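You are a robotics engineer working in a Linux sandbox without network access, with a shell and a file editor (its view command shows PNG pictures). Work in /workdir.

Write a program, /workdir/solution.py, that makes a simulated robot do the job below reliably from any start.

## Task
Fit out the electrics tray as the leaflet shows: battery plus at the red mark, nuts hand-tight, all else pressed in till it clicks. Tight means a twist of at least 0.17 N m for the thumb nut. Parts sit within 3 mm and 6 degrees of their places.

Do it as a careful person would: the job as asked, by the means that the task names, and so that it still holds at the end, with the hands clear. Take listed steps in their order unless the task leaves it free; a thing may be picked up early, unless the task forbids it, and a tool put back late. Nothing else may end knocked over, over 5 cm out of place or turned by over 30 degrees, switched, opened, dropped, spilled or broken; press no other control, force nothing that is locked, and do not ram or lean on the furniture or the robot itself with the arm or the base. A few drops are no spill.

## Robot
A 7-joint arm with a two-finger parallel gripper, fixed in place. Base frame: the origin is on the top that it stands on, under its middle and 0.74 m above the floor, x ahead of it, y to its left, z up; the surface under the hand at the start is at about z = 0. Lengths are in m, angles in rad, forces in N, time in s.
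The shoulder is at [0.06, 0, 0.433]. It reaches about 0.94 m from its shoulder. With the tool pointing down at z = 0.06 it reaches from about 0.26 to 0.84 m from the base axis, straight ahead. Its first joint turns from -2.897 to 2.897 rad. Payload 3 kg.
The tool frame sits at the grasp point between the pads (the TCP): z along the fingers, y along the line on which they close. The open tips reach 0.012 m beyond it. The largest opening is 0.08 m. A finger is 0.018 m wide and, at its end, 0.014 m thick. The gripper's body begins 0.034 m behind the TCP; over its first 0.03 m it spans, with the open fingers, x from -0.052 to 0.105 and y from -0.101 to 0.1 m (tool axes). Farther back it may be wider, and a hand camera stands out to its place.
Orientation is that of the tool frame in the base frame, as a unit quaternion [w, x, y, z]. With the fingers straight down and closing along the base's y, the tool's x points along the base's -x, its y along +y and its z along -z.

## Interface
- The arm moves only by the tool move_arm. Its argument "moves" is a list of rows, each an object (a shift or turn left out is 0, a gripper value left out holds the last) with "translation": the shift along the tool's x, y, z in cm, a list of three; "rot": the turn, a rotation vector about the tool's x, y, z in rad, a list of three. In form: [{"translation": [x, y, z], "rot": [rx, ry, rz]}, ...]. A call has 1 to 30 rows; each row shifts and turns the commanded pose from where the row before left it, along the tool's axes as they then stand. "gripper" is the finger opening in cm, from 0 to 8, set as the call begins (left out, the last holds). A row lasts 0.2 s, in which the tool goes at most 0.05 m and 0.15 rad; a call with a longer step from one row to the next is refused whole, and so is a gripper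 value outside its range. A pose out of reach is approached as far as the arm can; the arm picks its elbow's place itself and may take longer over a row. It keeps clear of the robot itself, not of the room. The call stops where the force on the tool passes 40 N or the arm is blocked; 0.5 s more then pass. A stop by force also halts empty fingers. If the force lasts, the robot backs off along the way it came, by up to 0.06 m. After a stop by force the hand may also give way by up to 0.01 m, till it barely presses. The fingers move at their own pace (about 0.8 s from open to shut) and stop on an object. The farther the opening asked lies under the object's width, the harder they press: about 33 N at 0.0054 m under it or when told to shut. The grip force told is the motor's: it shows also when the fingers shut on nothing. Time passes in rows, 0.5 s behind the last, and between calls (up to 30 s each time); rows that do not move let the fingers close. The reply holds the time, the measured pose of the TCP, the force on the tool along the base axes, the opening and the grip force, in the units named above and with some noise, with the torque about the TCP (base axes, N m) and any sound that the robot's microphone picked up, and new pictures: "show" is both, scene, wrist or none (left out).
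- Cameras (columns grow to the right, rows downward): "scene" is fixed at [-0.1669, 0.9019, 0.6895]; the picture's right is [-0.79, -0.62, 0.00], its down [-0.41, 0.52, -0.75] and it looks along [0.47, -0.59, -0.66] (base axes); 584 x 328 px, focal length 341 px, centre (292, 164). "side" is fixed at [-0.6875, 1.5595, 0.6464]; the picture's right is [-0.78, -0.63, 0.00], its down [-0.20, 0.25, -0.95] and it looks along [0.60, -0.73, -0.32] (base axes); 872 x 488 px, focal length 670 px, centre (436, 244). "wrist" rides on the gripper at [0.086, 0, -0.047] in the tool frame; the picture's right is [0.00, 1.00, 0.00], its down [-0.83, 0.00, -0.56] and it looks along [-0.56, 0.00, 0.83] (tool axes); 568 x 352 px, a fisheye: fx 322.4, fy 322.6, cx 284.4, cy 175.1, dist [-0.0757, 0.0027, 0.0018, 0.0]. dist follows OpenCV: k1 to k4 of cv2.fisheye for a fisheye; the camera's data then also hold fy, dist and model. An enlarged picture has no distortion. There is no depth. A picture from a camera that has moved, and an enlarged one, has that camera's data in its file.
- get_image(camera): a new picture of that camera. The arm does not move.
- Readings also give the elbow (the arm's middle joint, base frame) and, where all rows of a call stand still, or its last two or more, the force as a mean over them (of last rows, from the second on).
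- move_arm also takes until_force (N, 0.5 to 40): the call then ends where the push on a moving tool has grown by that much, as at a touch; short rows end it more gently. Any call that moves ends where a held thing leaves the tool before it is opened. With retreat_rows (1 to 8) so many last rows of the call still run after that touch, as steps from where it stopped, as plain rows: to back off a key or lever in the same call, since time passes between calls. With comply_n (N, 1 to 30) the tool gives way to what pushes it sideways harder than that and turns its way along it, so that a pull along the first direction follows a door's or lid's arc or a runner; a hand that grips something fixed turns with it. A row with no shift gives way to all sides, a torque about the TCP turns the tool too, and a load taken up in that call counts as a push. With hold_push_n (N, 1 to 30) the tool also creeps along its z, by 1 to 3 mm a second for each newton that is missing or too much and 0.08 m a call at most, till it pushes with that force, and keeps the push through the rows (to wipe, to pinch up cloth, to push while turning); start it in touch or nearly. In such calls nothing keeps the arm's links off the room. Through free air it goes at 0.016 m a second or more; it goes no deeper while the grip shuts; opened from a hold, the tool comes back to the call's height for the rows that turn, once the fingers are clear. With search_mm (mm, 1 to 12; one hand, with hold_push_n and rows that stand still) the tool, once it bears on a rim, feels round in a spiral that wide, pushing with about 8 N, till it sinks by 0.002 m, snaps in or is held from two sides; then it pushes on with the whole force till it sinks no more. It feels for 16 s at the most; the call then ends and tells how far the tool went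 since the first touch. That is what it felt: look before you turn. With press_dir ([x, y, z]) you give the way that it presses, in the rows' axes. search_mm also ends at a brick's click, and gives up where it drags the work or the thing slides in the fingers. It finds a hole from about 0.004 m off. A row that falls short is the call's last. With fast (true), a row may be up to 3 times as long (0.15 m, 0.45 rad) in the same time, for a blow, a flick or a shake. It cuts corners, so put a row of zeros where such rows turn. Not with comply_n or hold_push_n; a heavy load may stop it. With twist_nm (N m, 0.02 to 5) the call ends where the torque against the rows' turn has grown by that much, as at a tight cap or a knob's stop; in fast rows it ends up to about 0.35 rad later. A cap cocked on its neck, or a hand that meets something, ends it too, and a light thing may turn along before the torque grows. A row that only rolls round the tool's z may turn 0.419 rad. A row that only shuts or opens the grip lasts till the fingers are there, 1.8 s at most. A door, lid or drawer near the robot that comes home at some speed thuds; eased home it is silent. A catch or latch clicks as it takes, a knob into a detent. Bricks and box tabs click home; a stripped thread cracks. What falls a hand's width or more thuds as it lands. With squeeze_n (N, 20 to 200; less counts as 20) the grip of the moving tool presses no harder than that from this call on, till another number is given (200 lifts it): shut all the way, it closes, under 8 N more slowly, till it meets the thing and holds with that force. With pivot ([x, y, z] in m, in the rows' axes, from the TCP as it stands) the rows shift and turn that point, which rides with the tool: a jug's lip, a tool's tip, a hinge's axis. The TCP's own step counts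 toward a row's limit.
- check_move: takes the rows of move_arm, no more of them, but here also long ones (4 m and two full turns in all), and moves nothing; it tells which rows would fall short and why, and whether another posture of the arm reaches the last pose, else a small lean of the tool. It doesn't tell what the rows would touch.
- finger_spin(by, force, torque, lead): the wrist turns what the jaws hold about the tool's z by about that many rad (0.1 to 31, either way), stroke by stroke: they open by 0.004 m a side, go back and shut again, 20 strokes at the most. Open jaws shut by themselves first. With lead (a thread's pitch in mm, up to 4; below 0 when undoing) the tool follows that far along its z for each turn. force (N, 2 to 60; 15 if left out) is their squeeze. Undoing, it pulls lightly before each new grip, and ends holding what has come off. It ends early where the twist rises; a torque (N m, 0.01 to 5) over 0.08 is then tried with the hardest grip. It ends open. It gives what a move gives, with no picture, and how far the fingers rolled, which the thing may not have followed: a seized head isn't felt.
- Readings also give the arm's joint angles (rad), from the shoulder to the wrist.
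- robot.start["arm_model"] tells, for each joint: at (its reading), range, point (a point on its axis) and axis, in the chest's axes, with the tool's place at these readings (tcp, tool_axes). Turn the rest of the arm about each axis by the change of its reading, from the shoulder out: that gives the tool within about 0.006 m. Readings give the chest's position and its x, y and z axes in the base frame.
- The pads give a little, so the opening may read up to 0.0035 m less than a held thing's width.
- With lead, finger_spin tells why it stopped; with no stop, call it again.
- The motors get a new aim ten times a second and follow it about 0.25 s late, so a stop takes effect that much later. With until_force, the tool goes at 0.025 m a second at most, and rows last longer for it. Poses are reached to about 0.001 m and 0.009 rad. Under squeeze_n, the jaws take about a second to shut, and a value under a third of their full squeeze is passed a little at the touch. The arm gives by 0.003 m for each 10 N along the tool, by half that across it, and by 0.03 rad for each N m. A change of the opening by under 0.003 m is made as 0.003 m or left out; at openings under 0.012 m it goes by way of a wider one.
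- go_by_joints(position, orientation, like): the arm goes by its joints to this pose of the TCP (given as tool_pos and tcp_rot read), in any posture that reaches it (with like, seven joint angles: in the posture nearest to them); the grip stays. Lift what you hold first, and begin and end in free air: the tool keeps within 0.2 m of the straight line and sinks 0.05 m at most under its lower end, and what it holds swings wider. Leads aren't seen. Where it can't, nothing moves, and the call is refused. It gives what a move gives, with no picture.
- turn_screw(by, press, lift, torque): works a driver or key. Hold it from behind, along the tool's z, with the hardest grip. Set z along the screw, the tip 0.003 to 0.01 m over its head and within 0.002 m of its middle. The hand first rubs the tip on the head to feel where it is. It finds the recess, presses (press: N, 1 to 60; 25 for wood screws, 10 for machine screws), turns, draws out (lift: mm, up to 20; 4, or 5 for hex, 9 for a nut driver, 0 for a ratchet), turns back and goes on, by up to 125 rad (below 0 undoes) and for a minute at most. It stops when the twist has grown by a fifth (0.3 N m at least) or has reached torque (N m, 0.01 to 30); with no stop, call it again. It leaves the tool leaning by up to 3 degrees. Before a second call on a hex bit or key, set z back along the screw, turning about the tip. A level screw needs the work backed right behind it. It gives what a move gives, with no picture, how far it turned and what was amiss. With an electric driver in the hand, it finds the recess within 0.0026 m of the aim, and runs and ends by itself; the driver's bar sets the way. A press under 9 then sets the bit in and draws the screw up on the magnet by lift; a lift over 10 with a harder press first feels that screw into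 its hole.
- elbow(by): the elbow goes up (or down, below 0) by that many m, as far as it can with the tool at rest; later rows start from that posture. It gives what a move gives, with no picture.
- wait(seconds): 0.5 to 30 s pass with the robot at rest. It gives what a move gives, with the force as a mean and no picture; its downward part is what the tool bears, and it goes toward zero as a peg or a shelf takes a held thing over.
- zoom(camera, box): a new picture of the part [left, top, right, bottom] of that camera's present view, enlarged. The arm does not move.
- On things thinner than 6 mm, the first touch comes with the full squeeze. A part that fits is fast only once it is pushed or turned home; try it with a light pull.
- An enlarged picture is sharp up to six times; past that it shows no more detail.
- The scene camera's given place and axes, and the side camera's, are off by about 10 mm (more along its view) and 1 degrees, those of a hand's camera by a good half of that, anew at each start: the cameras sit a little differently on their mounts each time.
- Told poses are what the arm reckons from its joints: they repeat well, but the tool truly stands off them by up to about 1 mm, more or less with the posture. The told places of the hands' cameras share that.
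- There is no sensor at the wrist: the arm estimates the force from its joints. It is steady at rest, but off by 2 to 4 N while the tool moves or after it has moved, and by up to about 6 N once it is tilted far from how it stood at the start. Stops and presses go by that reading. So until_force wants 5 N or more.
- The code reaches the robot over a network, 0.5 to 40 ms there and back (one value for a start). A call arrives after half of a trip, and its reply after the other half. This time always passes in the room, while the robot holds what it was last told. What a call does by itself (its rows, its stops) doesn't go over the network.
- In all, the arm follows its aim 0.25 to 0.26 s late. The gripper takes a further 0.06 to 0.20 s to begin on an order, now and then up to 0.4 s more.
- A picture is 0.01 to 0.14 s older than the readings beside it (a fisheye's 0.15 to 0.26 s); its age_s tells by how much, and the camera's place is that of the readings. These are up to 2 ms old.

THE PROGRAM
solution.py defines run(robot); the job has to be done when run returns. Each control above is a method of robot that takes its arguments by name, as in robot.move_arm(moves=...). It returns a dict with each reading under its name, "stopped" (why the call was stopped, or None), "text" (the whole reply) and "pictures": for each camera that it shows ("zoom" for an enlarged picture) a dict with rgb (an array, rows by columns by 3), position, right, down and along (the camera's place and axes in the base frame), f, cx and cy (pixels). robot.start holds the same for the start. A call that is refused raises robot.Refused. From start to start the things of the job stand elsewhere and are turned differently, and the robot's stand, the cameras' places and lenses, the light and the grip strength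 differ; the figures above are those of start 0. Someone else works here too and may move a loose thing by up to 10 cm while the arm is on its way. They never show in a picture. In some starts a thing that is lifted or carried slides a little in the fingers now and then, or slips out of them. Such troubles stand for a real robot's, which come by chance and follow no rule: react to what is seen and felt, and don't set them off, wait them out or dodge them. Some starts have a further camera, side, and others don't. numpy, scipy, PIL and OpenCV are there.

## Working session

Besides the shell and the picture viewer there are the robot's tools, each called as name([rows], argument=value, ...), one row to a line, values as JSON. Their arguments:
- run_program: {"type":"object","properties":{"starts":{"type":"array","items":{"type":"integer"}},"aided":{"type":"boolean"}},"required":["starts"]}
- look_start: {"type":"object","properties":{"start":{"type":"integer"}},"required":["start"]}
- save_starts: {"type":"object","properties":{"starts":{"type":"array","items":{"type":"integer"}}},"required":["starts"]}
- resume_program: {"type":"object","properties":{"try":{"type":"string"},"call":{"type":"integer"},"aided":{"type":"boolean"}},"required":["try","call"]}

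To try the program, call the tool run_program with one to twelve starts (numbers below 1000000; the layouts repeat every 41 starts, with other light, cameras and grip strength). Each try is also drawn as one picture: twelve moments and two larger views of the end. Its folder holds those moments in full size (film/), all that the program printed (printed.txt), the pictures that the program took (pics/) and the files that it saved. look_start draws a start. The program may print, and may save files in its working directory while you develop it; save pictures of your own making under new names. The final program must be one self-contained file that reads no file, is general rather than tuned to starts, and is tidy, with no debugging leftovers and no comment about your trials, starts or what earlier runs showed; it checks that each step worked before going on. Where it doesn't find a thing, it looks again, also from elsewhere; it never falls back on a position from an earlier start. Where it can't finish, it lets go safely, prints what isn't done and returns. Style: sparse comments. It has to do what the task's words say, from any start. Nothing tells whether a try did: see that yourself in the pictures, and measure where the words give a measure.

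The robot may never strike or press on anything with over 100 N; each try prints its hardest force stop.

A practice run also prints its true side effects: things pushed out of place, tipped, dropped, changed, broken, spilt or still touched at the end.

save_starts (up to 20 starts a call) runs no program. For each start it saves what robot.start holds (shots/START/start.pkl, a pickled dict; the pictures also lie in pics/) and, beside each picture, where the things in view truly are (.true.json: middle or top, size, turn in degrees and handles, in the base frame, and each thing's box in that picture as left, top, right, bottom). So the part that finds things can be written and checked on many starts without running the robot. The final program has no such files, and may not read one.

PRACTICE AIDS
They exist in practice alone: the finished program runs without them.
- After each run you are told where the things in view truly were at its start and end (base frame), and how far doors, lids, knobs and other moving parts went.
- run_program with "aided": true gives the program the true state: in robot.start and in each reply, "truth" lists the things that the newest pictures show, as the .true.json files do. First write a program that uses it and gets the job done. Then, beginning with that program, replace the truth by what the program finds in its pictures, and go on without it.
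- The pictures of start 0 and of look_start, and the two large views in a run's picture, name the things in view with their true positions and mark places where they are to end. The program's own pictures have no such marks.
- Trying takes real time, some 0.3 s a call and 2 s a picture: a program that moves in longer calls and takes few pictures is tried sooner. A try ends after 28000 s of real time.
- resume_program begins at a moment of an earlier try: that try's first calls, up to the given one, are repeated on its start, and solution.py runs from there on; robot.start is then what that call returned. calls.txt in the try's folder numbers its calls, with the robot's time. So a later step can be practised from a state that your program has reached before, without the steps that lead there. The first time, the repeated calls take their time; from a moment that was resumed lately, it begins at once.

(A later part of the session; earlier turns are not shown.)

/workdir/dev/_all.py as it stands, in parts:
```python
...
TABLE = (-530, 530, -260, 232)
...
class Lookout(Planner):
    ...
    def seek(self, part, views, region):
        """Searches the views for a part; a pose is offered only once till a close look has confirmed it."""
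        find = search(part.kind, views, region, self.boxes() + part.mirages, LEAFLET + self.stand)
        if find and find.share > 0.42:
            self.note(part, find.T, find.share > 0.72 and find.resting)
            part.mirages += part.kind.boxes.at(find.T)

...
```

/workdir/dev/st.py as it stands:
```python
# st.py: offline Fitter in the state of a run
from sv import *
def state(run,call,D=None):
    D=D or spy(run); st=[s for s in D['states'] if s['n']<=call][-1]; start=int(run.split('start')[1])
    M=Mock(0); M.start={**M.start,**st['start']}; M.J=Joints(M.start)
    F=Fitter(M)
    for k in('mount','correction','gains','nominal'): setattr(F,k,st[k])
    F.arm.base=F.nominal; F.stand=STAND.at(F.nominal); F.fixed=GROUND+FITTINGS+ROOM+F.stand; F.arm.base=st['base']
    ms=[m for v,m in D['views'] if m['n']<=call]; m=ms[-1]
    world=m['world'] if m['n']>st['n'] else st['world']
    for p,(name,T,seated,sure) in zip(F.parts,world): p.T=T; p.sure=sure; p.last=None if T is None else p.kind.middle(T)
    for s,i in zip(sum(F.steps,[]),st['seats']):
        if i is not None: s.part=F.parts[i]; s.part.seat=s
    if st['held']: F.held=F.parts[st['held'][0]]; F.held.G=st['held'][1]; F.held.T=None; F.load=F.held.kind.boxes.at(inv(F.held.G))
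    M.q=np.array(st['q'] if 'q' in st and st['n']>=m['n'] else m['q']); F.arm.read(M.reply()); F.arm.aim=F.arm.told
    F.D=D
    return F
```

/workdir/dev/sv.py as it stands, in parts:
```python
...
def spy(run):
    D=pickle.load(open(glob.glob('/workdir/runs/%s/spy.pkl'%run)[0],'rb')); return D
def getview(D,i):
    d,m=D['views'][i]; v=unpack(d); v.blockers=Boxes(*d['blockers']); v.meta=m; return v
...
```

```bash
cd /workdir; cat runs/037_start15/log.txt | cut -c1-220
```

```text
   0    0 SEGMENT 1
  58   54 seek battery Find([-265.1  109.9   56. ] z[0.0, -0.0, 1.0] 0.83 R)  11s
  58   54 seek fuse cover Find([255.4 -72.1  20.2] z[0.0, 0.0, 1.0] 0.79 R)  7s
  58   54 seek ignition unit Find([ 84.9 134.2  35.2] z[0.0, 0.0, 1.0] 0.83 R)  1s
  58   54 seek flasher Find([320.1  50.   30.1] z[-0.0, -0.0, 1.0] 0.86 R)  1s
  58   54 seek regulator Find([268.8 116.2  27.7] z[0.0, -0.0, 1.0] 0.74 R)  13s
  58   54 seek relay Find([258.1   8.   27.6] z[-0.0, 0.0, 1.0] 0.78 R)  7s
  58   54 seek relay Find([189.5  50.   28.1] z[0.0, -0.0, 1.0] 0.74 R)  6s
  58   54 seek bar Find([-364.6   37.    16.1] z[-0.12, -0.01, 0.99] 0.94 free)  1s
  58   54 seek thumb nut Find([-225.4  -14.8   16.8] z[0.0, -0.0, 1.0] 0.84 R)  1s
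  58   54 seek thumb nut Find([-293.1  -40.8   17. ] z[-0.0, -0.0, 1.0] 0.82 R)  1s
  58   54 seek red cap Find([-356.2  -87.8   17.2] z[0.0, -0.0, 1.0] 0.87 R)  0s
  58   54 seek black cap Find([-219.3  -83.8   16.9] z[0.0, 0.0, 1.0] 0.72 R)  2s
  58   54 seek 30 A fuse Find([363.8  11.5   8.4] z[-0.0, 1.0, -0.03] 0.78 free)  1s
  58   54 seek 15 A fuse Find([335.  -10.   18.4] z[0.0, -0.0, 1.0] 0.75 R)  1s
  58   54 seek 10 A fuse Find([ 116.2 -112.9    7.6] z[-0.02, -0.85, -0.52] 0.74 free)  2s
  58   54 seek 10 A fuse Find([361.9 111.8  12.3] z[0.31, -0.86, -0.4] 0.69 free)  1s
  58   54 seek 20 A fuse Find([211.1 -10.   19.1] z[-0.0, -0.0, 1.0] 0.71 R)  2s
  58   54 seek 5 A fuse Find([291.7 199.6   2.8] z[-0.29, 0.96, 0.0] 0.87 R)  1s
  58   54 ###### [relay -100]
  58   54 next_step <relay [189.5  50.   28.1]> [relay -100] = Plan(0.6 relay P=[189.5  53.8  43.2]/y-90,t0 Seat-100^0 w30 ) 
  58   54 pick Plan(0.6 relay P=[189.5  53.8  43.2]/y-90,t0 Seat-100^0 w30 )
  62   88  view 12 (568, 568) drift [0.1 0.  0.1] tool [189.4  54.1  92.5]/y-90,t0
  62   88  sighted  True Find([190.1  50.2  28. ] z[0.0, -0.0, 1.0] 0.83 R) ERR[-0.8 -0.7  0. ] tilt 0/0  moved 0.7
  65   94  descend [190.1  54.   43.2]/y-89,t0 [0. 0. 1.] 14.00 = 0.53 
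  68   99 = True 
  68   99 insert [-100.    4.   25.]/y-180,t180 [relay -100]
  73  108  view 13 (568, 568) drift [ 0.2 -0.4 -0.2] tool [-99.9  -0.2  86.6]/y89,t0
  73  108  in_hand 0.91 shift [ 0.7 -0.3  0.8] turn [ 0.5  1.1 -0.3] w29.3 ERR[-0.6  0.3 -0.9] tilt 1/1
  77  115   . move [-100.3    1.3   59.6] F [-0.9  0.9  3.2] w29.3 ['heard: snap', 'stopped in row 12: UF']
  77  115  drive [-100.2    0.4   60.5]/y89,t-1 [relay -100] = -0.82 
  78  116  release [-100.1    4.9   25. ]/y-180,t180
  82  119  view 14 (568, 568) drift [ 0.  -0.6 -0.1] tool [-100.6    0.7  103.7]/y89,t-1
  82  119  sighted  True Find([-100.     2.8   44. ] z[0.0, 0.0, 1.0] 0.87 R) ERR[-0.3 -2.2 -0. ] tilt 0/1  moved 2.5
  82  119 = True 
  82  119 finish <relay [-100.     2.8   44. ]> [relay -100]
  82  119 ###### [relay -35]
  82  119 next_step <relay [258.1   8.   27.6]> [relay -35] = Plan(0.8 relay P=[258.1   8.   42.8]/y0,t0 Seat-35^0 w30 ) 
  82  119 pick Plan(0.8 relay P=[258.1   8.   42.8]/y0,t0 Seat-35^0 w30 )
  87  128  view 15 (568, 568) drift [ 0.1 -0.6  0.2] tool [257.7   8.   93. ]/y0,t0
  87  128  sighted  True Find([257.8   8.1  27.6] z[-0.0, 0.0, 1.0] 0.84 R) ERR[-1.  -0.4 -0.4] tilt 0/0  moved 0.5
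  93  135  descend [257.8   8.1  42.8]/y0,t0 [0. 0. 1.] 14.00 = -0.21 
  96  139 = True 
  96  139 insert [-35.   4.  25.]/y-180,t180 [relay -35]
 100  150  view 16 (568, 568) drift [ 0.3 -0.4 -0.1] tool [-35.1   4.1  86.4]/y89,t0
 100  150  in_hand 0.84 shift [-0.  -0.1 -0.1] turn [ 0.1  1.8 -0.2] w29.3 ERR[-0.4  0.3 -0.6] tilt 1/0
 104  156   . move [-35.2   4.3  58.4] F [-0.1  2.   1.4] w29.3 ['heard: snap', 'stopped in row 11: UF']
 104  156  drive [-35.1   3.9  58.9]/y89,t-1 [relay -35] = -0.56 
 105  157  release [-35.1   4.2  25. ]/y-180,t180
 109  161  view 17 (568, 568) drift [ 0.4 -0.4 -0.2] tool [-34.9   4.  102.2]/y89,t-1
 109  161  sighted  True Find([-34.9   2.7  44. ] z[-0.0, 0.0, 1.0] 0.86 R) ERR[-0.3 -2.3 -0. ] tilt 0/2  moved 1.7
 109  161 = True 
 109  161 finish <relay [-34.9   2.7  44. ]> [relay -35]
 109  161 ###### [flasher 30]
 109  161 next_step <flasher [320.1  50.   30.1]> [flasher 30] = Plan(0.7 flasher P=[318.8  51.5  41.8]/y-48,t0 Seat30^0 w28 ) 
 109  161 pick Plan(0.7 flasher P=[318.8  51.5  41.8]/y-48,t0 Seat30^0 w28 )
 114  172  view 18 (568, 568) drift [0.3 0.2 0.5] tool [319.   51.8  92.4]/y-48,t0
 114  172  sighted  True Find([320.3  50.1  30.1] z[-0.0, -0.0, 1.0] 0.90 R)   moved 0.2
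 120  179  descend [318.9  51.6  41.8]/y-48,t0 [0. 0. 1.] 14.00 = -0.57 
 123  183 = True 
 123  183 insert [30.  4. 25.]/y-105,t180 [flasher 30]
 128  193  view 19 (568, 568) drift [ 0.5 -0.1 -0. ] tool [30.1  1.7 84.7]/y89,t0
 128  193  in_hand 0.81 shift [ 0.7 -0.   1.1] turn [-0.1  0.3 -0.1] w27.4 
 132  200   . move [30.1  4.6 57.2] F [ 1.5 -2.1  1.9] w27.4 ['heard: snap', 'stopped in row 12: UF']
 132  200  drive [30.   2.7 58.2]/y89,t0 [flasher 30] = -1.05 
 133  201  release [30.2  5.8 25. ]/y-105,t180
 137  204  view 20 (568, 568) drift [ 0.4 -0.2  0.2] tool [ 30.1   0.2 101. ]/y89,t0
 137  204  sighted  True Find([30.   4.1 46. ] z[-0.0, -0.0, 1.0] 0.90 R)   moved 2.0
 137  204 = True 
 137  204 finish <flasher [30.   4.1 46. ]> [flasher 30]
 137  204 review _
 140  208  view 21 (568, 568) drift [ 0.1 -0.4 -0.3] tool [-34.3 -63.8 181.2]/y89,t-17
 143  215  view 22 (568, 568) drift [0.5 0.2 0. ] tool [ 33.2   4.6 182.1]/y-180,t-17
 143  215  sighted relay True Find([-99.7   3.2  44. ] z[0.0, 0.0, 1.0] 0.80 R) ERR[-0.  -1.7 -0. ] tilt 0/1  moved 1.0
 143  215  sighted relay True Find([-35.    3.2  44. ] z[0.0, 0.0, 1.0] 0.84 R) ERR[-1.  -1.1 -0. ] tilt 0/2  moved 0.8
 143  215  sighted flasher True Find([30.1  4.  46. ] z[-0.0, -0.0, 1.0] 0.91 R)   moved 0.4
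 143  215 ###### [regulator 95]
 143  215 next_step <regulator [268.8 116.2  27.7]> [regulator 95] = Plan(0.5 regulator P=[268.8 116.2  37.5]/y-232,t0 Seat95^0 w42 ) 
 143  215 pick Plan(0.5 regulator P=[268.8 116.2  37.5]/y-232,t0 Seat95^0 w42 )
 147  220  view 23 (568, 568) drift [ 0.5 -0.1 -0. ] tool [269.  115.5  90.1]/y-232,t0
 147  220  sighted  True Find([268.7 115.9  27.7] z[-0.0, -0.0, 1.0] 0.95 R) ERR[-0.7 -0.8 -0.3] tilt 0/0  moved 0.4
 150  226  descend [268.7 115.9  37.5]/y-232,t0 [0. 0. 1.] 14.00 = 1.09 
 153  230 = True 
 153  230 insert [ 95. -40.  25.]/y0,t180 [regulator 95]
 157  236  view 24 (568, 568) drift [ 0.1 -0.1  0.1] tool [ 95.  -40.3  78.2]/y0,t0
 157  236  in_hand 0.76 shift [-0.8 -0.7 -1.2] turn [-0.1 -1.5 -0.2] w41.8 ERR[-0.9 -0.7  0.6] tilt 1/0
 161  243   . move [ 93.9 -38.8  56.2] F [0.8 0.6 4.2] w41.8 ['stopped in row 9: UF']
 162  246   . move [ 93.5 -39.1  53.9] F [-1.8  1.4  3.4] w41.8 ['heard: snap', 'stopped in row 11: the force on the tool passed its limit at 40 N (the readings are from after the stop)']
 162  246  drive [ 94.3 -39.2  53.6]/y0,t1 [regulator 95] = 0.26 
 163  246  release [ 94.  -39.9  25. ]/y0,t180
 167  251  view 25 (568, 568) drift [-0.  -0.3  0.2] tool [ 93.1 -38.8  99.8]/y0,t1
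 167  251  sighted  True Find([ 94.8 -39.8  44. ] z[-0.0, 0.0, 1.0] 0.87 R) ERR[-0.6 -0.9 -0. ] tilt 0/0  moved 0.9
 167  251 = True 
 167  251 finish <regulator [ 94.8 -39.8  44. ]> [regulator 95]
 167  251 ###### [ignition unit 95]
 167  251 next_step <ignition unit [ 84.9 134.2  35.2]> [ignition unit 95] = Plan(0.5 ignition unit P=[ 84.9 134.2  50.2]/y-183,t0 Seat95^0 w22 ) 
 167  251 pick Plan(0.5 ignition unit P=[ 84.9 134.2  50.2]/y-183,t0 Seat95^0 w22 )
 172  258  view 26 (568, 568) drift [ 0.3  0.  -0.2] tool [ 85.4 134.2 106.1]/y-184,t0
 172  258  sighted  True Find([ 84.7 134.   35.2] z[0.0, 0.0, 1.0] 0.90 R) ERR[-0.9 -1.1 -0.8] tilt 0/0  moved 0.4
 175  264  descend [ 84.7 134.   50.2]/y-183,t0 [0. 0. 1.] 14.00 = 0.60 
 178  267 = True 
 178  267 insert [95. 58. 25.]/y-180,t180 [ignition unit 95]
 182  270  view 27 (568, 568) drift [ 0.2  0.3 -0.2] tool [94.4 58.1 91.7]/y-180,t0
 182  270  in_hand 0.75 shift [-0.1  0.8 -0.3] turn [-0.1  0.8  0.6] w22.8 ERR[-0.9  0.  -0.6] tilt 0/0
 189  278   . move [94.9 59.6 68.2] F [-0.4  1.1  6.7] w22.8 ['stopped in row 9: UF']
 190  280   . move [94.8 59.  66.7] F [-0.2  1.7  0.5] w22.8 ['heard: snap', 'stopped in row 11: UF']
 190  280  drive [95.  58.8 67.3]/y-179,t-1 [ignition unit 95] = -0.63 
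 191  281  release [94.7 58.5 25. ]/y-180,t180
 195  285  view 28 (568, 568) drift [ 0.   0.2 -0.3] tool [ 95.1  58.4 115.3]/y-178,t-1
 195  285  sighted  True Find([95.3 57.4 52. ] z[0.0, 0.0, 1.0] 0.90 R) ERR[-0.2 -1.3 -0. ] tilt 0/0  moved 1.6
 195  285 = True 
 195  285 finish <ignition unit [95.3 57.4 52. ]> [ignition unit 95]
 195  285 review _
 198  288  view 29 (568, 568) drift [ 0.3 -0.1 -0. ] tool [ 95.7  12.6 128.9]/y89,t-5
 201  292  view 30 (568, 568) drift [0.5 0.1 0.3] tool [ 90.7  10.  128.9]/y-179,t-5
 201  292  sighted regulator True Find([ 94.9 -40.   44. ] z[0.0, 0.0, 1.0] 0.90 R) ERR[-0.5 -1.1 -0. ] tilt 0/0  moved 0.3
 201  292  sighted ignition unit True Find([95.1 57.8 52. ] z[0.0, -0.0, 1.0] 0.89 R) ERR[-0.4 -0.9 -0. ] tilt 0/0  moved 0.4
```

```bash
cd /workdir; tail -n +20 runs/037_start21/log.txt | cut -c1-230
```

```text
  56   66 ###### [battery -45]
  56   66 next_step <battery [-265.1  109.9   56.2]> [battery -45] = Plan(1.9 battery P=[-265.1  109.9   82.2]/y-180,t0 Seat-45^0 w38 ) 
  56   66 pick Plan(1.9 battery P=[-265.1  109.9   82.2]/y-180,t0 Seat-45^0 w38 )
  60  102  view 12 (568, 568) drift [-0.4 -0.3  0.8] tool [-265.3  109.9  164.1]/y-180,t0
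  60  102  sighted  True Find([-265.1  109.9   56.2] z[0.0, -0.0, 1.0] 0.88 R) ERR[-0.1 -0.1  0.2] tilt 0/0  moved 0.1
  65  109  descend [-265.1  109.9   82.2]/y-179,t0 [0. 0. 1.] 14.00 = 0.05 
  68  113 = True 
  68  113 insert [-45.  58.  25.]/y0,t180 [battery -45]
  74  120  view 13 (568, 568) drift [ 0.3 -0.2  0.1] tool [-44.2  58.3 133.6]/y-180,t0
  74  120  in_hand 0.75 shift [-0.2  0.9  0.3] turn [ 0.1 -0.2  0.3] w38.0 ERR[ 0.2  0.4 -0.8] tilt 0/0
  80  127   . move [-44.6  59.1  98.3] F [ 0.2 -0.4 -4.2] w38.0 ['stopped in row 15: UF']
  81  128   . move [-44.6  59.2  98.2] F [-0.3  0.9 -4.1] w38.0 ['stopped in row 2: UF']
  81  128  drive [-44.5  59.   98.4]/y-179,t0 [battery -45] = -0.15 
  82  129  release [-45.   58.1  25. ]/y0,t180
  86  133  view 14 (568, 568) drift [-0.2 -0.3  0. ] tool [-44.   58.8 164.8]/y-180,t0
  86  133  sighted  True Find([-44.7  57.6  72. ] z[0.0, -0.0, 1.0] 0.89 R) ERR[ 0.3 -0.4 -0. ] tilt 0/0  moved 1.2
  86  133 = True 
  86  133 finish <battery [-44.7  57.6  72. ]> [battery -45]
  86  133 review _
  89  138  view 15 (568, 568) drift [ 0.1 -0.2  0.2] tool [-45.9  40.3 164.9]/y-269,t-5
  92  144  view 16 (568, 568) drift [-0.1 -0.2  0.1] tool [-27.3  57.  164.7]/y-180,t-5
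  92  144  sighted battery True Find([-45.   57.7  71.9] z[0.0, 0.0, 1.0] 0.72 R) ERR[-0.  -0.3 -0.1] tilt 0/0  moved 0.4
  92  144 ###### [bar -45]
  92  144 next_step <bar [-265.1   40.    22.1]> [bar -45] = Plan(0.9 bar P=[-265.1   40.    32.3]/y-180,t0 Seat-45^0 w14 ) 
  92  144 pick Plan(0.9 bar P=[-265.1   40.    32.3]/y-180,t0 Seat-45^0 w14 )
  97  149  view 17 (568, 568) drift [-1.1 -0.5  0.5] tool [-266.2   39.9  118.5]/y-179,t0
  97  149  sighted  True Find([-265.3   39.8   22.1] z[0.0, -0.0, 1.0] 0.93 R) ERR[-0.3 -0.2  0.1] tilt 0/0  moved 0.3
 100  155  descend [-265.3   39.8   32.2]/y-180,t0 [0. 0. 1.] 8.89 = 0.51 
 103  159 = True 
 103  159 insert [-45.  67. 110.]/y0,t180 [bar -45]
 107  163  view 18 (568, 568) drift [ 0.3 -0.1 -0. ] tool [-44.5  67.3 159.6]/y-180,t0
 107  163  in_hand 0.88 shift [-0.1  0.9  0.1] turn [-0.2 -0.1  0. ] w13.6 ERR[ 1.1  0.4 -1.1] tilt 0/0
 113  170   . move [-45.4  68.9 126.1] F [-1.5  0.1 -0.3] w13.6 ['stopped in row 13: UF']
 114  171   . move [-45.2  67.6 126.3] F [-1.  -0.3  0.2] w13.6 ['stopped in row 2: UF']
 115  172   . move [-45.2  67.7 126.3] F [-1.4 -0.2 -0.1] w13.6 ['stopped in row 2: UF']
 115  172  drive [-45.6  67.9 126.7]/y-179,t0 [bar -45] = -0.43 
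 116  173  release [-44.7  66.9 110. ]/y0,t180
 120  178  view 19 (568, 568) drift [ 0.2 -0.2  0.1] tool [-45.5  67.4 196.3]/y-179,t0
 120  178  sighted  True Find([-45.   66.2 116. ] z[-0.0, -0.0, 1.0] 0.87 R) ERR[ 1.   0.2 -0. ] tilt 0/0  moved 0.9
 120  178 = True 
 120  178 finish <bar [-45.   66.2 116. ]> [bar -45]
 120  178 ###### [thumb nut -115]
 120  178 next_step <thumb nut [-225.4  -14.9   17.2]> [thumb nut -115] = Plan(0.5 thumb nut P=[-225.4  -14.9   22.4]/y-180,t0 Seat-115^0 w24 ) 
 120  178 pick Plan(0.5 thumb nut P=[-225.4  -14.9   22.4]/y-180,t0 Seat-115^0 w24 )
 125  183  view 20 (568, 568) drift [-0.2 -0.3  0. ] tool [-225.8  -14.9   62.2]/y-180,t0
 125  183  sighted  True Find([-224.7  -14.6   17.2] z[-0.0, 0.0, 1.0] 0.67 R) ERR[0.3 0.4 0.2] tilt 0/0  moved 1.1
 129  189  descend [-224.7  -14.6   22.4]/y-180,t0 [0. 0. 1.] 14.00 = 0.95 
 132  193 = True 
 132  193 insert [-115.   67.  120.]/y-30,t180 [thumb nut -115]
 136  196  view 21 (568, 568) drift [-0.1  0.2  0.1] tool [-115.2   67.1  156.8]/y-209,t0
 136  196  in_hand 0.74 shift [0.9 0.2 1.4] turn [-0.1  1.5 -0. ] w24.4 ERR[ 0.7  0.4 -0.7] tilt 1/0
 142  202   . move [-115.1   67.8  134.7] F [-0.2  0.6  0.8] w24.4 ['stopped in row 8: UF']
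 143  204   . move [-115.1   67.8  134.7] F [-0.3  0.8  1.2] w24.4 ['stopped in row 2: UF']
 143  204  drive [-115.7   67.7  135. ]/y-210,t-1 [thumb nut -115] = -0.33 
 144  204  release [-114.4   67.2  120. ]/y-30,t180
 148  208  view 22 (568, 568) drift [-0.1  0.3 -0.2] tool [-116.6   66.6  172.6]/y-210,t-1
 148  208  sighted  True Find([-113.9   66.6  127.5] z[-0.0, 0.0, 1.0] 0.78 R) ERR[ 1.1 -0.4  0.5] tilt 0/0  moved 0.9
 148  208 = True 
 148  208 finish <thumb nut [-113.9   66.6  127.5]> [thumb nut -115]
 148  208 ###### [thumb nut 25]
 148  208 next_step <thumb nut [-291.2  -32.7   17.4]> [thumb nut 25] = Plan(0.9 thumb nut P=[-291.2  -32.7   22.6]/y-142,t0 Seat25^0 w24 ) 
 148  208 pick Plan(0.9 thumb nut P=[-291.2  -32.7   22.6]/y-142,t0 Seat25^0 w24 )
 153  213  view 23 (568, 568) drift [-0.6 -0.2  0.9] tool [-291.7  -33.    63.8]/y-142,t0
 153  213  sighted  False Find([-291.2  -32.9   17.4] z[-0.0, -0.0, 1.0] 0.55 R) ERR[-0.2  0.1  0.4] tilt 0/0  moved 0.2
 153  213 = False 
 153  213 inspect <thumb nut [-291.2  -32.7   17.4]>
 156  215  view 24 (568, 568) drift [-0.7 -0.2  0.8] tool [-299.3  -39.9  110.9]/y-142,t-5
 159  221  view 25 (568, 568) drift [-0.4  0.1  0.3] tool [-293.1  -21.9  110.1]/y-263,t-5
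 159  221  locate <thumb nut [-291.2  -32.7   17.4]> _ = Find([-291.2  -32.6   16.6] z[-0.0, 0.0, 1.0] 0.82 R) ERR[-0.2  0.4 -0.4] tilt 0/0 
 159  221 next_step <thumb nut [-291.2  -32.6   16.6]> [thumb nut 25] = Plan(0.9 thumb nut P=[-291.2  -32.6   21.8]/y-38,t0 Seat25^0 w24 ) 
 159  221 pick Plan(0.9 thumb nut P=[-291.2  -32.6   21.8]/y-38,t0 Seat25^0 w24 )
 163  230  view 26 (568, 568) drift [-0.2 -0.7  0.3] tool [-291.4  -33.4   61.9]/y-38,t0
 163  230  sighted  True Find([-291.2  -32.9   16.6] z[0.0, 0.0, 1.0] 0.83 R) ERR[-0.2  0.1 -0.4] tilt 0/0  moved 0.4
 169  237  descend [-291.2  -32.9   21.8]/y-38,t0 [0. 0. 1.] 14.00 = -0.22 
 172  241 = True 
 172  241 insert [ 25.  67. 120.]/y-135,t180 [thumb nut 25]
 176  246  view 27 (568, 568) drift [ 0.   0.1 -0.3] tool [ 25.1  67.4 155.1]/y-179,t0
 176  246  in_hand 0.67 shift [0.5 0.3 0.9] turn [ 0.  1. -0.] w24.4 ERR[-1.   1.2 -1.7] tilt 0/1
 181  253   . move [ 24.1  68.1 131.9] F [2.9 2.4 0.4] w24.1 ['stopped in row 9: UF']
 181  253  drive [ 25.2  67.3 133.3]/y-180,t-1 [thumb nut 25] = -1.39 
 182  253  release [ 23.8  67.8 120. ]/y-135,t180
 186  257  view 28 (568, 568) drift [-0.1  0.3 -0.1] tool [ 24.9  67.2 169.3]/y-179,t0
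 186  257  sighted  True Find([ 25.9  66.9 127.5] z[-0.0, 0.0, 1.0] 0.80 R) ERR[0.9 0.9 0.5] tilt 0/0  moved 2.4
 186  257 = True 
 186  257 finish <thumb nut [ 25.9  66.9 127.5]> [thumb nut 25]
 186  257 screw [thumb nut -115] 31 0.05
 190  261  view 29 (568, 568) drift [ 0.1 -0.  -0.3] tool [-114.4   66.9  155.9]/y-179,t0
 193  265  descend [-115.    67.   138.5]/y-180,t0 = 0.24 
 194  341  . fing [-115.5   68.1  136.8] F [ 0.  -0.2 -0.5] w38.0 ['fingers rolled: 6.231', 'strokes: 11']
 195  342 = (6.23,False) 
 195  342 screw [thumb nut 25] 31 0.05
 200  346  view 30 (568, 568) drift [-0.2  0.1 -0.2] tool [ 24.6  66.7 157.1]/y-180,t0
 205  351  descend [ 25.   67.  138.5]/y-180,t0 = -0.10 
 206  420  . fing [ 24.5  68.7 136.5] F [-0.5  0.7 -0.1] w38.3 ['fingers rolled: 6.807', 'strokes: 12']
 207  422 = (6.81,False) 
 207  422 screw [thumb nut 25] 15 0.05
 211  425  view 31 (568, 568) drift [ 0.1  0.2 -0.3] tool [ 25.8  67.1 154.1]/y29,t0
 216  430  descend [ 25.   67.  136.6]/y30,t0 = -0.74 
 217  506  . fing [ 24.3  68.5 135.4] F [-0.2 -0.2 -0.8] w38.3 ['fingers rolled: 6.196', 'strokes: 11']
 218  507 = (6.20,False) 
 218  507 screw [thumb nut -115] 15 0.05
 223  512  view 32 (568, 568) drift [-0.1 -0.2 -0.1] tool [-115.4   66.1  154.6]/y-150,t0
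 228  517  descend [-115.    67.   136.6]/y-150,t0 = -0.45 
 229  587  . fing [-116.    67.9  135.2] F [-0.1 -0.6 -0.7] w38.0 ['fingers rolled: 6.213', 'strokes: 11']
 230  589 = (6.21,False) 
 230  589 screw [thumb nut -115] 15 0.27
 234  592  view 33 (568, 568) drift [-0.3 -0.1 -0.2] tool [-115.4   66.9  153.5]/y-149,t0
 239  597  descend [-115.    67.   135.6]/y-150,t0 = 0.11 
 240  649  . fing [-116.2   67.9  132.9] F [ 1.5 -1.   0.4] w38.3 ['fingers rolled: 14.992', 'strokes: 6']
 241  650 = (14.99,False) 
 241  650 screw [thumb nut 25] 15 0.27
 246  656  view 34 (568, 568) drift [0.3 0.5 0. ] tool [ 25.5  68.1 154.3]/y74,t0
 251  660  descend [ 25.   67.  136.1]/y75,t0 = -0.99 
 252  722  . fing [ 24.6  68.6 135. ] F [ 0.4 -0.1  0.2] w38.3 ['fingers rolled: 14.992', 'strokes: 7']
 253  724 = (14.99,False) 
 253  724 screw [thumb nut -115] 15 0.27
 258  728  view 35 (568, 568) drift [-0.3  0.3  0. ] tool [-115.9   66.6  150.1]/y-240,t0
 263  733  descend [-115.    67.   132.8]/y-240,t0 = -0.00 
 264  764  . fing [-115.4   67.8  130.5] F [0.3 0.2 0.9] w38.0 ['stopped: the force on the tool passed its limit at 40 N (the readings are from after the stop)', 'fingers rolled: 8.552', 'strokes: 4']
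 265  765 = (8.55,False) 
 265  765 screw [thumb nut 25] 15 0.27
 270  770  view 36 (568, 568) drift [-0.1  0.4 -0.2] tool [ 25.   67.  153.9]/y44,t0
 272  773  descend [ 25.  67. 136.]/y45,t0 = -0.82 
 273  831  . fing [ 24.3  68.5 135. ] F [ 0.5 -0.8 -0.1] w37.7 ['fingers rolled: 11.345', 'strokes: 6', 'stopped: the twist at the wrist rose to the torque asked for']
 274  832 = (11.35,True) 
 274  832 screw [thumb nut -115] 15 0.27
 279  838  view 37 (568, 568) drift [-0.4  0.2 -0.1] tool [-115.5   66.6  150.5]/y-239,t0
 281  842  descend [-115.    67.   132.5]/y-240,t0 = 1.13 
 282  881  . fing [-115.6   68.3  132.5] F [-1.2 -0.2  0.5] w38.0 ['fingers rolled: 6.493', 'strokes: 5', 'stopped: the twist at the wrist rose to the torque asked for']
 283  882 = (6.49,True) 
 283  882 screw [thumb nut 25] 15 0.27
 288  887  view 38 (568, 568) drift [-0.3  0.3 -0.6] tool [ 24.7  66.7 153.7]/y-194,t0
 290  890  descend [ 25.   67.  135.8]/y-195,t0 = 0.93 
 291  917  . fing [ 23.6  68.5 136.8] F [-1.4  0.2 -0.6] w37.7 ['fingers rolled: 3.368', 'strokes: 4', 'stopped: the twist at the wrist rose to the torque asked for']
 292  919 = (3.37,True) 
 292  919 screw [thumb nut -115] 15 0.27
 296  923  view 39 (568, 568) drift [-0.4  0.4 -0.3] tool [-114.9   66.9  151.4]/y-209,t0
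 298  927  descend [-115.    67.   132.5]/y-210,t0 = 0.97 
 299  966  . fing [-116.2   68.1  134.5] F [ 0.1 -0.2 -0.2] w37.7 ['fingers rolled: 4.328', 'strokes: 5', 'stopped: the twist at the wrist rose to the torque asked for']
 300  968 = (4.33,True) 
 300  968 screw [thumb nut 25] 15 0.27
 305  972  view 40 (568, 568) drift [-0.2  0.5  0.1] tool [ 25.3  66.8 154.6]/y-105,t0
 310  977  descend [ 25.   67.  135.9]/y-105,t0 = -0.20 
 311 1008  . fing [ 24.   68.8 136. ] F [-0.6 -1.6 -0.5] w37.7 ['fingers rolled: 5.672', 'strokes: 4', 'stopped: the twist at the wrist rose to the torque asked for']
 312 1010 = (5.67,True) 
```

```bash
cd /workdir/dev; export OMP_NUM_THREADS=1 OPENBLAS_NUM_THREADS=1; python3 - <<'E'
from sv import *
D=spy('037_start21')
for i,(v,m) in enumerate(D['views']):
    if i>=28: print(i,m['n'],[(t['name'][:5],t['centre'],t.get('yaw',t.get('turn')),t['tilt']) for t in m['truth'] if 'nut' in t['name'] or 'bar' in t['name']])
print(D['views'][-1][1]['truth'][0])
E
grep -l finger_spin ../runs/*/solution.py | head -20; grep -h -i -B1 -A3 "rolled" ../runs/0[012]*/printed.txt | cut -c1-250 | head -80
```

```text
28 186 [('hold-', [0.351, 0.226, 0.116], -90.0, 0), ('thumb', [0.351, 0.155, 0.127], -84.0, 0), ('thumb', [0.352, 0.295, 0.127], -120.0, 0)]
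29 190 [('hold-', [0.351, 0.226, 0.116], -90.0, 0), ('thumb', [0.351, 0.155, 0.127], -84.0, 0), ('thumb', [0.352, 0.295, 0.127], -120.0, 0)]
30 200 [('hold-', [0.351, 0.226, 0.116], -90.0, 0), ('thumb', [0.351, 0.155, 0.127], -84.0, 0), ('thumb', [0.352, 0.295, 0.126], -116.0, 0)]
31 211 [('hold-', [0.351, 0.226, 0.116], -90.0, 0), ('thumb', [0.352, 0.155, 0.126], -113.0, 0), ('thumb', [0.352, 0.295, 0.126], -116.0, 0)]
32 223 [('hold-', [0.351, 0.226, 0.116], -90.0, 0), ('thumb', [0.352, 0.155, 0.125], -110.0, 0), ('thumb', [0.352, 0.295, 0.126], -116.0, 0)]
33 234 [('hold-', [0.351, 0.226, 0.116], -90.0, 0), ('thumb', [0.352, 0.155, 0.125], -110.0, 0), ('thumb', [0.352, 0.295, 0.125], -112.0, 0)]
34 246 [('hold-', [0.351, 0.226, 0.116], -90.0, 0), ('thumb', [0.352, 0.155, 0.125], -110.0, 0), ('thumb', [0.352, 0.295, 0.123], 105.0, 0)]
35 258 [('hold-', [0.351, 0.226, 0.116], -90.0, 0), ('thumb', [0.352, 0.155, 0.123], 105.0, 0), ('thumb', [0.352, 0.295, 0.123], 105.0, 0)]
36 270 [('hold-', [0.351, 0.225, 0.116], -90.0, 0), ('thumb', [0.352, 0.155, 0.123], 105.0, 0), ('thumb', [0.352, 0.295, 0.122], -25.0, 0)]
37 279 [('hold-', [0.351, 0.225, 0.116], -90.0, 0), ('thumb', [0.352, 0.155, 0.121], -126.0, 0), ('thumb', [0.352, 0.295, 0.122], -25.0, 0)]
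38 288 [('hold-', [0.351, 0.225, 0.116], -90.0, 0), ('thumb', [0.352, 0.155, 0.121], -126.0, 0), ('thumb', [0.352, 0.295, 0.121], -133.0, 0)]
39 296 [('hold-', [0.351, 0.225, 0.116], -90.0, 0), ('thumb', [0.352, 0.155, 0.121], -126.0, 0), ('thumb', [0.352, 0.295, 0.121], -133.0, 0)]
40 305 [('hold-', [0.351, 0.225, 0.116], -90.0, 0), ('thumb', [0.352, 0.155, 0.121], -126.0, 0), ('thumb', [0.351, 0.295, 0.121], -137.0, 0)]
{'name': 'scooter battery', 'centre': [0.342, 0.225, 0.072], 'size': [0.113, 0.038, 0.094], 'yaw': -90.0, 'tilt': 0, 'foot_top_z': [0.025, 0.119]}
../runs/018_start3/solution.py
../runs/034_start13/solution.py
../runs/034_start15/solution.py
../runs/034_start17/solution.py
../runs/034_start19/solution.py
../runs/035_start15/solution.py
../runs/036_start15/solution.py
../runs/037_start13/solution.py
../runs/037_start15/solution.py
../runs/037_start17/solution.py
../runs/037_start19/solution.py
../runs/037_start21/solution.py
../runs/037_start23/solution.py
../runs/037_start26/solution.py
../runs/037_start27/solution.py
../runs/037_start28/solution.py
[([0.23, 0.694, 0.017], 175.0, 0, [0.009, 0.024]), ([0.352, 0.495, 0.127], -143.0, 0, [0.12, 0.135])] [0.352  0.4939 0.1381]
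spin t 168.2 [352.1, 494.4, 135.2] err [0.0, 0.0, 0.0] 0.0 F [-0.1, 1.3, 0.2] g 0.0382 0.1 ['fingers rolled: 12.497', 'strokes: 5']
4944, 0.1352]
tcp_rot: [0.001, 0.732, -0.681, 0.002]
ft_force: [-0.1, 1.3, 0.2]
--
chest axes: [[1.0, 0.0, 0.0], [0.0, 1.0, 0.0], [0.0, 0.0, 1.0]]
fingers rolled: 12.497
strokes: 5
[([0.23, 0.694, 0.017], 175.0, 0, [0.009, 0.024]), ([0.352, 0.495, 0.125], -141.0, 0, [0.118, 0.133])] [0.3521 0.4944 0.1352] 73.96289134025574
spin t 218.9 [352.1, 494.4, 133.5] err [0.0, 0.0, 0.0] 0.0 F [-1.3, 1.0, 0.0] g 0.0381 0.0 ['fingers rolled: 12.497', 'strokes: 6']
4944, 0.1335]
tcp_rot: [-0.004, 0.753, -0.658, 0.003]
ft_force: [-1.3, 1.0, 0.0]
--
chest axes: [[1.0, 0.0, 0.0], [0.0, 1.0, 0.0], [0.0, 0.0, 1.0]]
fingers rolled: 12.497
strokes: 6
[([0.23, 0.694, 0.017], 175.0, 0, [0.009, 0.024]), ([0.352, 0.495, 0.123], -138.0, 0, [0.116, 0.131])] [0.3521 0.4944 0.1335] 134.3704845905304
spin t 269.7 [352.1, 494.7, 131.3] err [0.0, 0.0, 0.0] 0.0 F [-1.1, 0.7, 1.3] g 0.0382 0.0 ['fingers rolled: 12.497', 'strokes: 6']
4947, 0.1313]
tcp_rot: [-0.012, 0.771, -0.637, 0.006]
ft_force: [-1.1, 0.7, 1.3]
--
chest axes: [[1.0, 0.0, 0.0], [0.0, 1.0, 0.0], [0.0, 0.0, 1.0]]
fingers rolled: 12.497
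strokes: 6
[([0.23, 0.694, 0.017], 175.0, 0, [0.009, 0.024]), ([0.352, 0.495, 0.121], -136.0, 0, [0.114, 0.129])] [0.3521 0.4947 0.1313] 203.29404520988464
spin t 298.1 [352.1, 494.6, 130.9] err [0.0, 0.0, 0.0] 0.0 F [-0.5, 2.3, 0.1] g 0.0382 0.1 ['fingers rolled: 4.311', 'strokes: 4', 'stopped: the twist at the wrist rose to the torque asked for']
rce: [-0.5, 2.3, 0.1]
mean force: [-0.48, 2.29, 0.21]
wrist_torque: [-0.21, 0.01, -0.12]
--
chest axes: [[1.0, 0.0, 0.0], [0.0, 1.0, 0.0], [0.0, 0.0, 1.0]]
fingers rolled: 4.311
strokes: 4
stopped: the twist at the wrist rose to the torque asked for
[([0.23, 0.694, 0.017], 175.0, 0, [0.009, 0.024]), ([0.352, 0.495, 0.121], 74.0, 0, [0.114, 0.129])] [0.3521 0.4946 0.1309] 237.70560550689697
```

```bash
cd /workdir/dev; export OMP_NUM_THREADS=1 OPENBLAS_NUM_THREADS=1; cat > t33.py <<'E'
import resource,tracemalloc
from st import *
import _all
D=spy('037_start15'); F=state('037_start15',58,D)
views=[getview(D,i) for i in range(12)]
tracemalloc.start()
def wrap(c,n):
    f=getattr(c,n)
    def g(*a,**k):
        b=tracemalloc.get_traced_memory()[0]; tracemalloc.reset_peak(); t=time.time(); r=f(*a,**k); cur,pk=tracemalloc.get_traced_memory()
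        if pk-b>25e6: print('  ',n,'base',b>>20,'peak+',(pk-b)>>20,'kept',(cur-b)>>20,'%.1fs'%(time.time()-t),getattr(getattr(a[0],'image',None),'shape',''), getattr(r,'dtype',''))
        return r
    setattr(c,n,g)
wrap(Patch,'evidence'); wrap(Patch,'__init__'); wrap(Shape,'seen_from'); wrap(Patch,'outline'); wrap(_all,'colour_votes')
for p in F.parts: p.T=None
for p in F.parts[:6]: print(p.kind.name); F.seek(p,views[6:],TABLE)
E
python3 t33.py | awk '{k=$1; if(c[k]++<12 || NF<4) print}' | head -70
```

```text
battery
   colour_votes base 6 peak+ 29 kept 1 0.3s  float64
   __init__ base 3 peak+ 24 kept 9 0.0s (560, 767, 4) 
   __init__ base 21 peak+ 36 kept 14 0.0s (825, 768, 4) 
   evidence base 35 peak+ 204 kept 55 0.4s (560, 767, 4) float32
   seen_from base 91 peak+ 127 kept 0 0.1s  
   outline base 92 peak+ 35 kept 9 0.0s (560, 767, 4) 
   evidence base 94 peak+ 170 kept 46 0.2s (549, 651, 4) float32
   seen_from base 140 peak+ 122 kept 0 0.1s  
   outline base 141 peak+ 35 kept 9 0.0s (549, 651, 4) 
   evidence base 140 peak+ 302 kept 82 0.6s (825, 768, 4) float32
   seen_from base 223 peak+ 127 kept 0 0.1s  
   outline base 223 peak+ 35 kept 9 0.0s (825, 768, 4) 
   seen_from base 221 peak+ 856 kept 2 1.2s  
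   outline base 223 peak+ 240 kept 62 0.3s (560, 767, 4) 
   seen_from base 223 peak+ 840 kept 2 0.7s  
   outline base 225 peak+ 240 kept 62 0.3s (549, 651, 4) 
   seen_from base 223 peak+ 840 kept 2 1.2s  
   outline base 225 peak+ 240 kept 62 0.3s (825, 768, 4) 
   evidence base 18 peak+ 124 kept 33 0.2s (518, 504, 4) float32
   seen_from base 52 peak+ 122 kept 0 0.1s  
   outline base 52 peak+ 35 kept 9 0.0s (518, 504, 4) 
   evidence base 54 peak+ 124 kept 33 0.2s (501, 520, 4) float32
   seen_from base 88 peak+ 125 kept 0 0.1s  
   outline base 88 peak+ 35 kept 9 0.0s (501, 520, 4) 
   evidence base 88 peak+ 63 kept 17 0.1s (274, 483, 4) float32
   seen_from base 105 peak+ 127 kept 0 0.1s  
   outline base 105 peak+ 35 kept 9 0.0s (274, 483, 4) 
fuse cover
   __init__ base 2 peak+ 24 kept 10 0.0s (597, 754, 4) 
   __init__ base 21 peak+ 32 kept 13 0.0s (803, 754, 4) 
   evidence base 35 peak+ 214 kept 58 0.4s (597, 754, 4) float32
   evidence base 94 peak+ 196 kept 53 0.3s (589, 699, 4) float32
   evidence base 148 peak+ 288 kept 78 0.5s (803, 754, 4) float32
   seen_from base 226 peak+ 30 kept 0 0.0s  
   outline base 227 peak+ 36 kept 9 0.0s (597, 754, 4) 
   seen_from base 227 peak+ 29 kept 0 0.0s  
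   outline base 227 peak+ 36 kept 9 0.0s (589, 699, 4) 
   seen_from base 227 peak+ 29 kept 0 0.0s  
   outline base 227 peak+ 36 kept 9 0.1s (803, 754, 4) 
   evidence base 17 peak+ 70 kept 19 0.1s (324, 455, 4) float32
   evidence base 36 peak+ 132 kept 36 0.3s (534, 522, 4) float32
   evidence base 72 peak+ 104 kept 28 0.2s (435, 506, 4) float32
ignition unit
flasher
regulator
   __init__ base 11 peak+ 37 kept 16 0.0s (790, 891, 4) 
   __init__ base 27 peak+ 29 kept 12 0.0s (772, 715, 4) 
relay
   __init__ base 12 peak+ 51 kept 22 0.0s (931, 1041, 4) 
   __init__ base 34 peak+ 31 kept 13 0.0s (813, 732, 4) 
```

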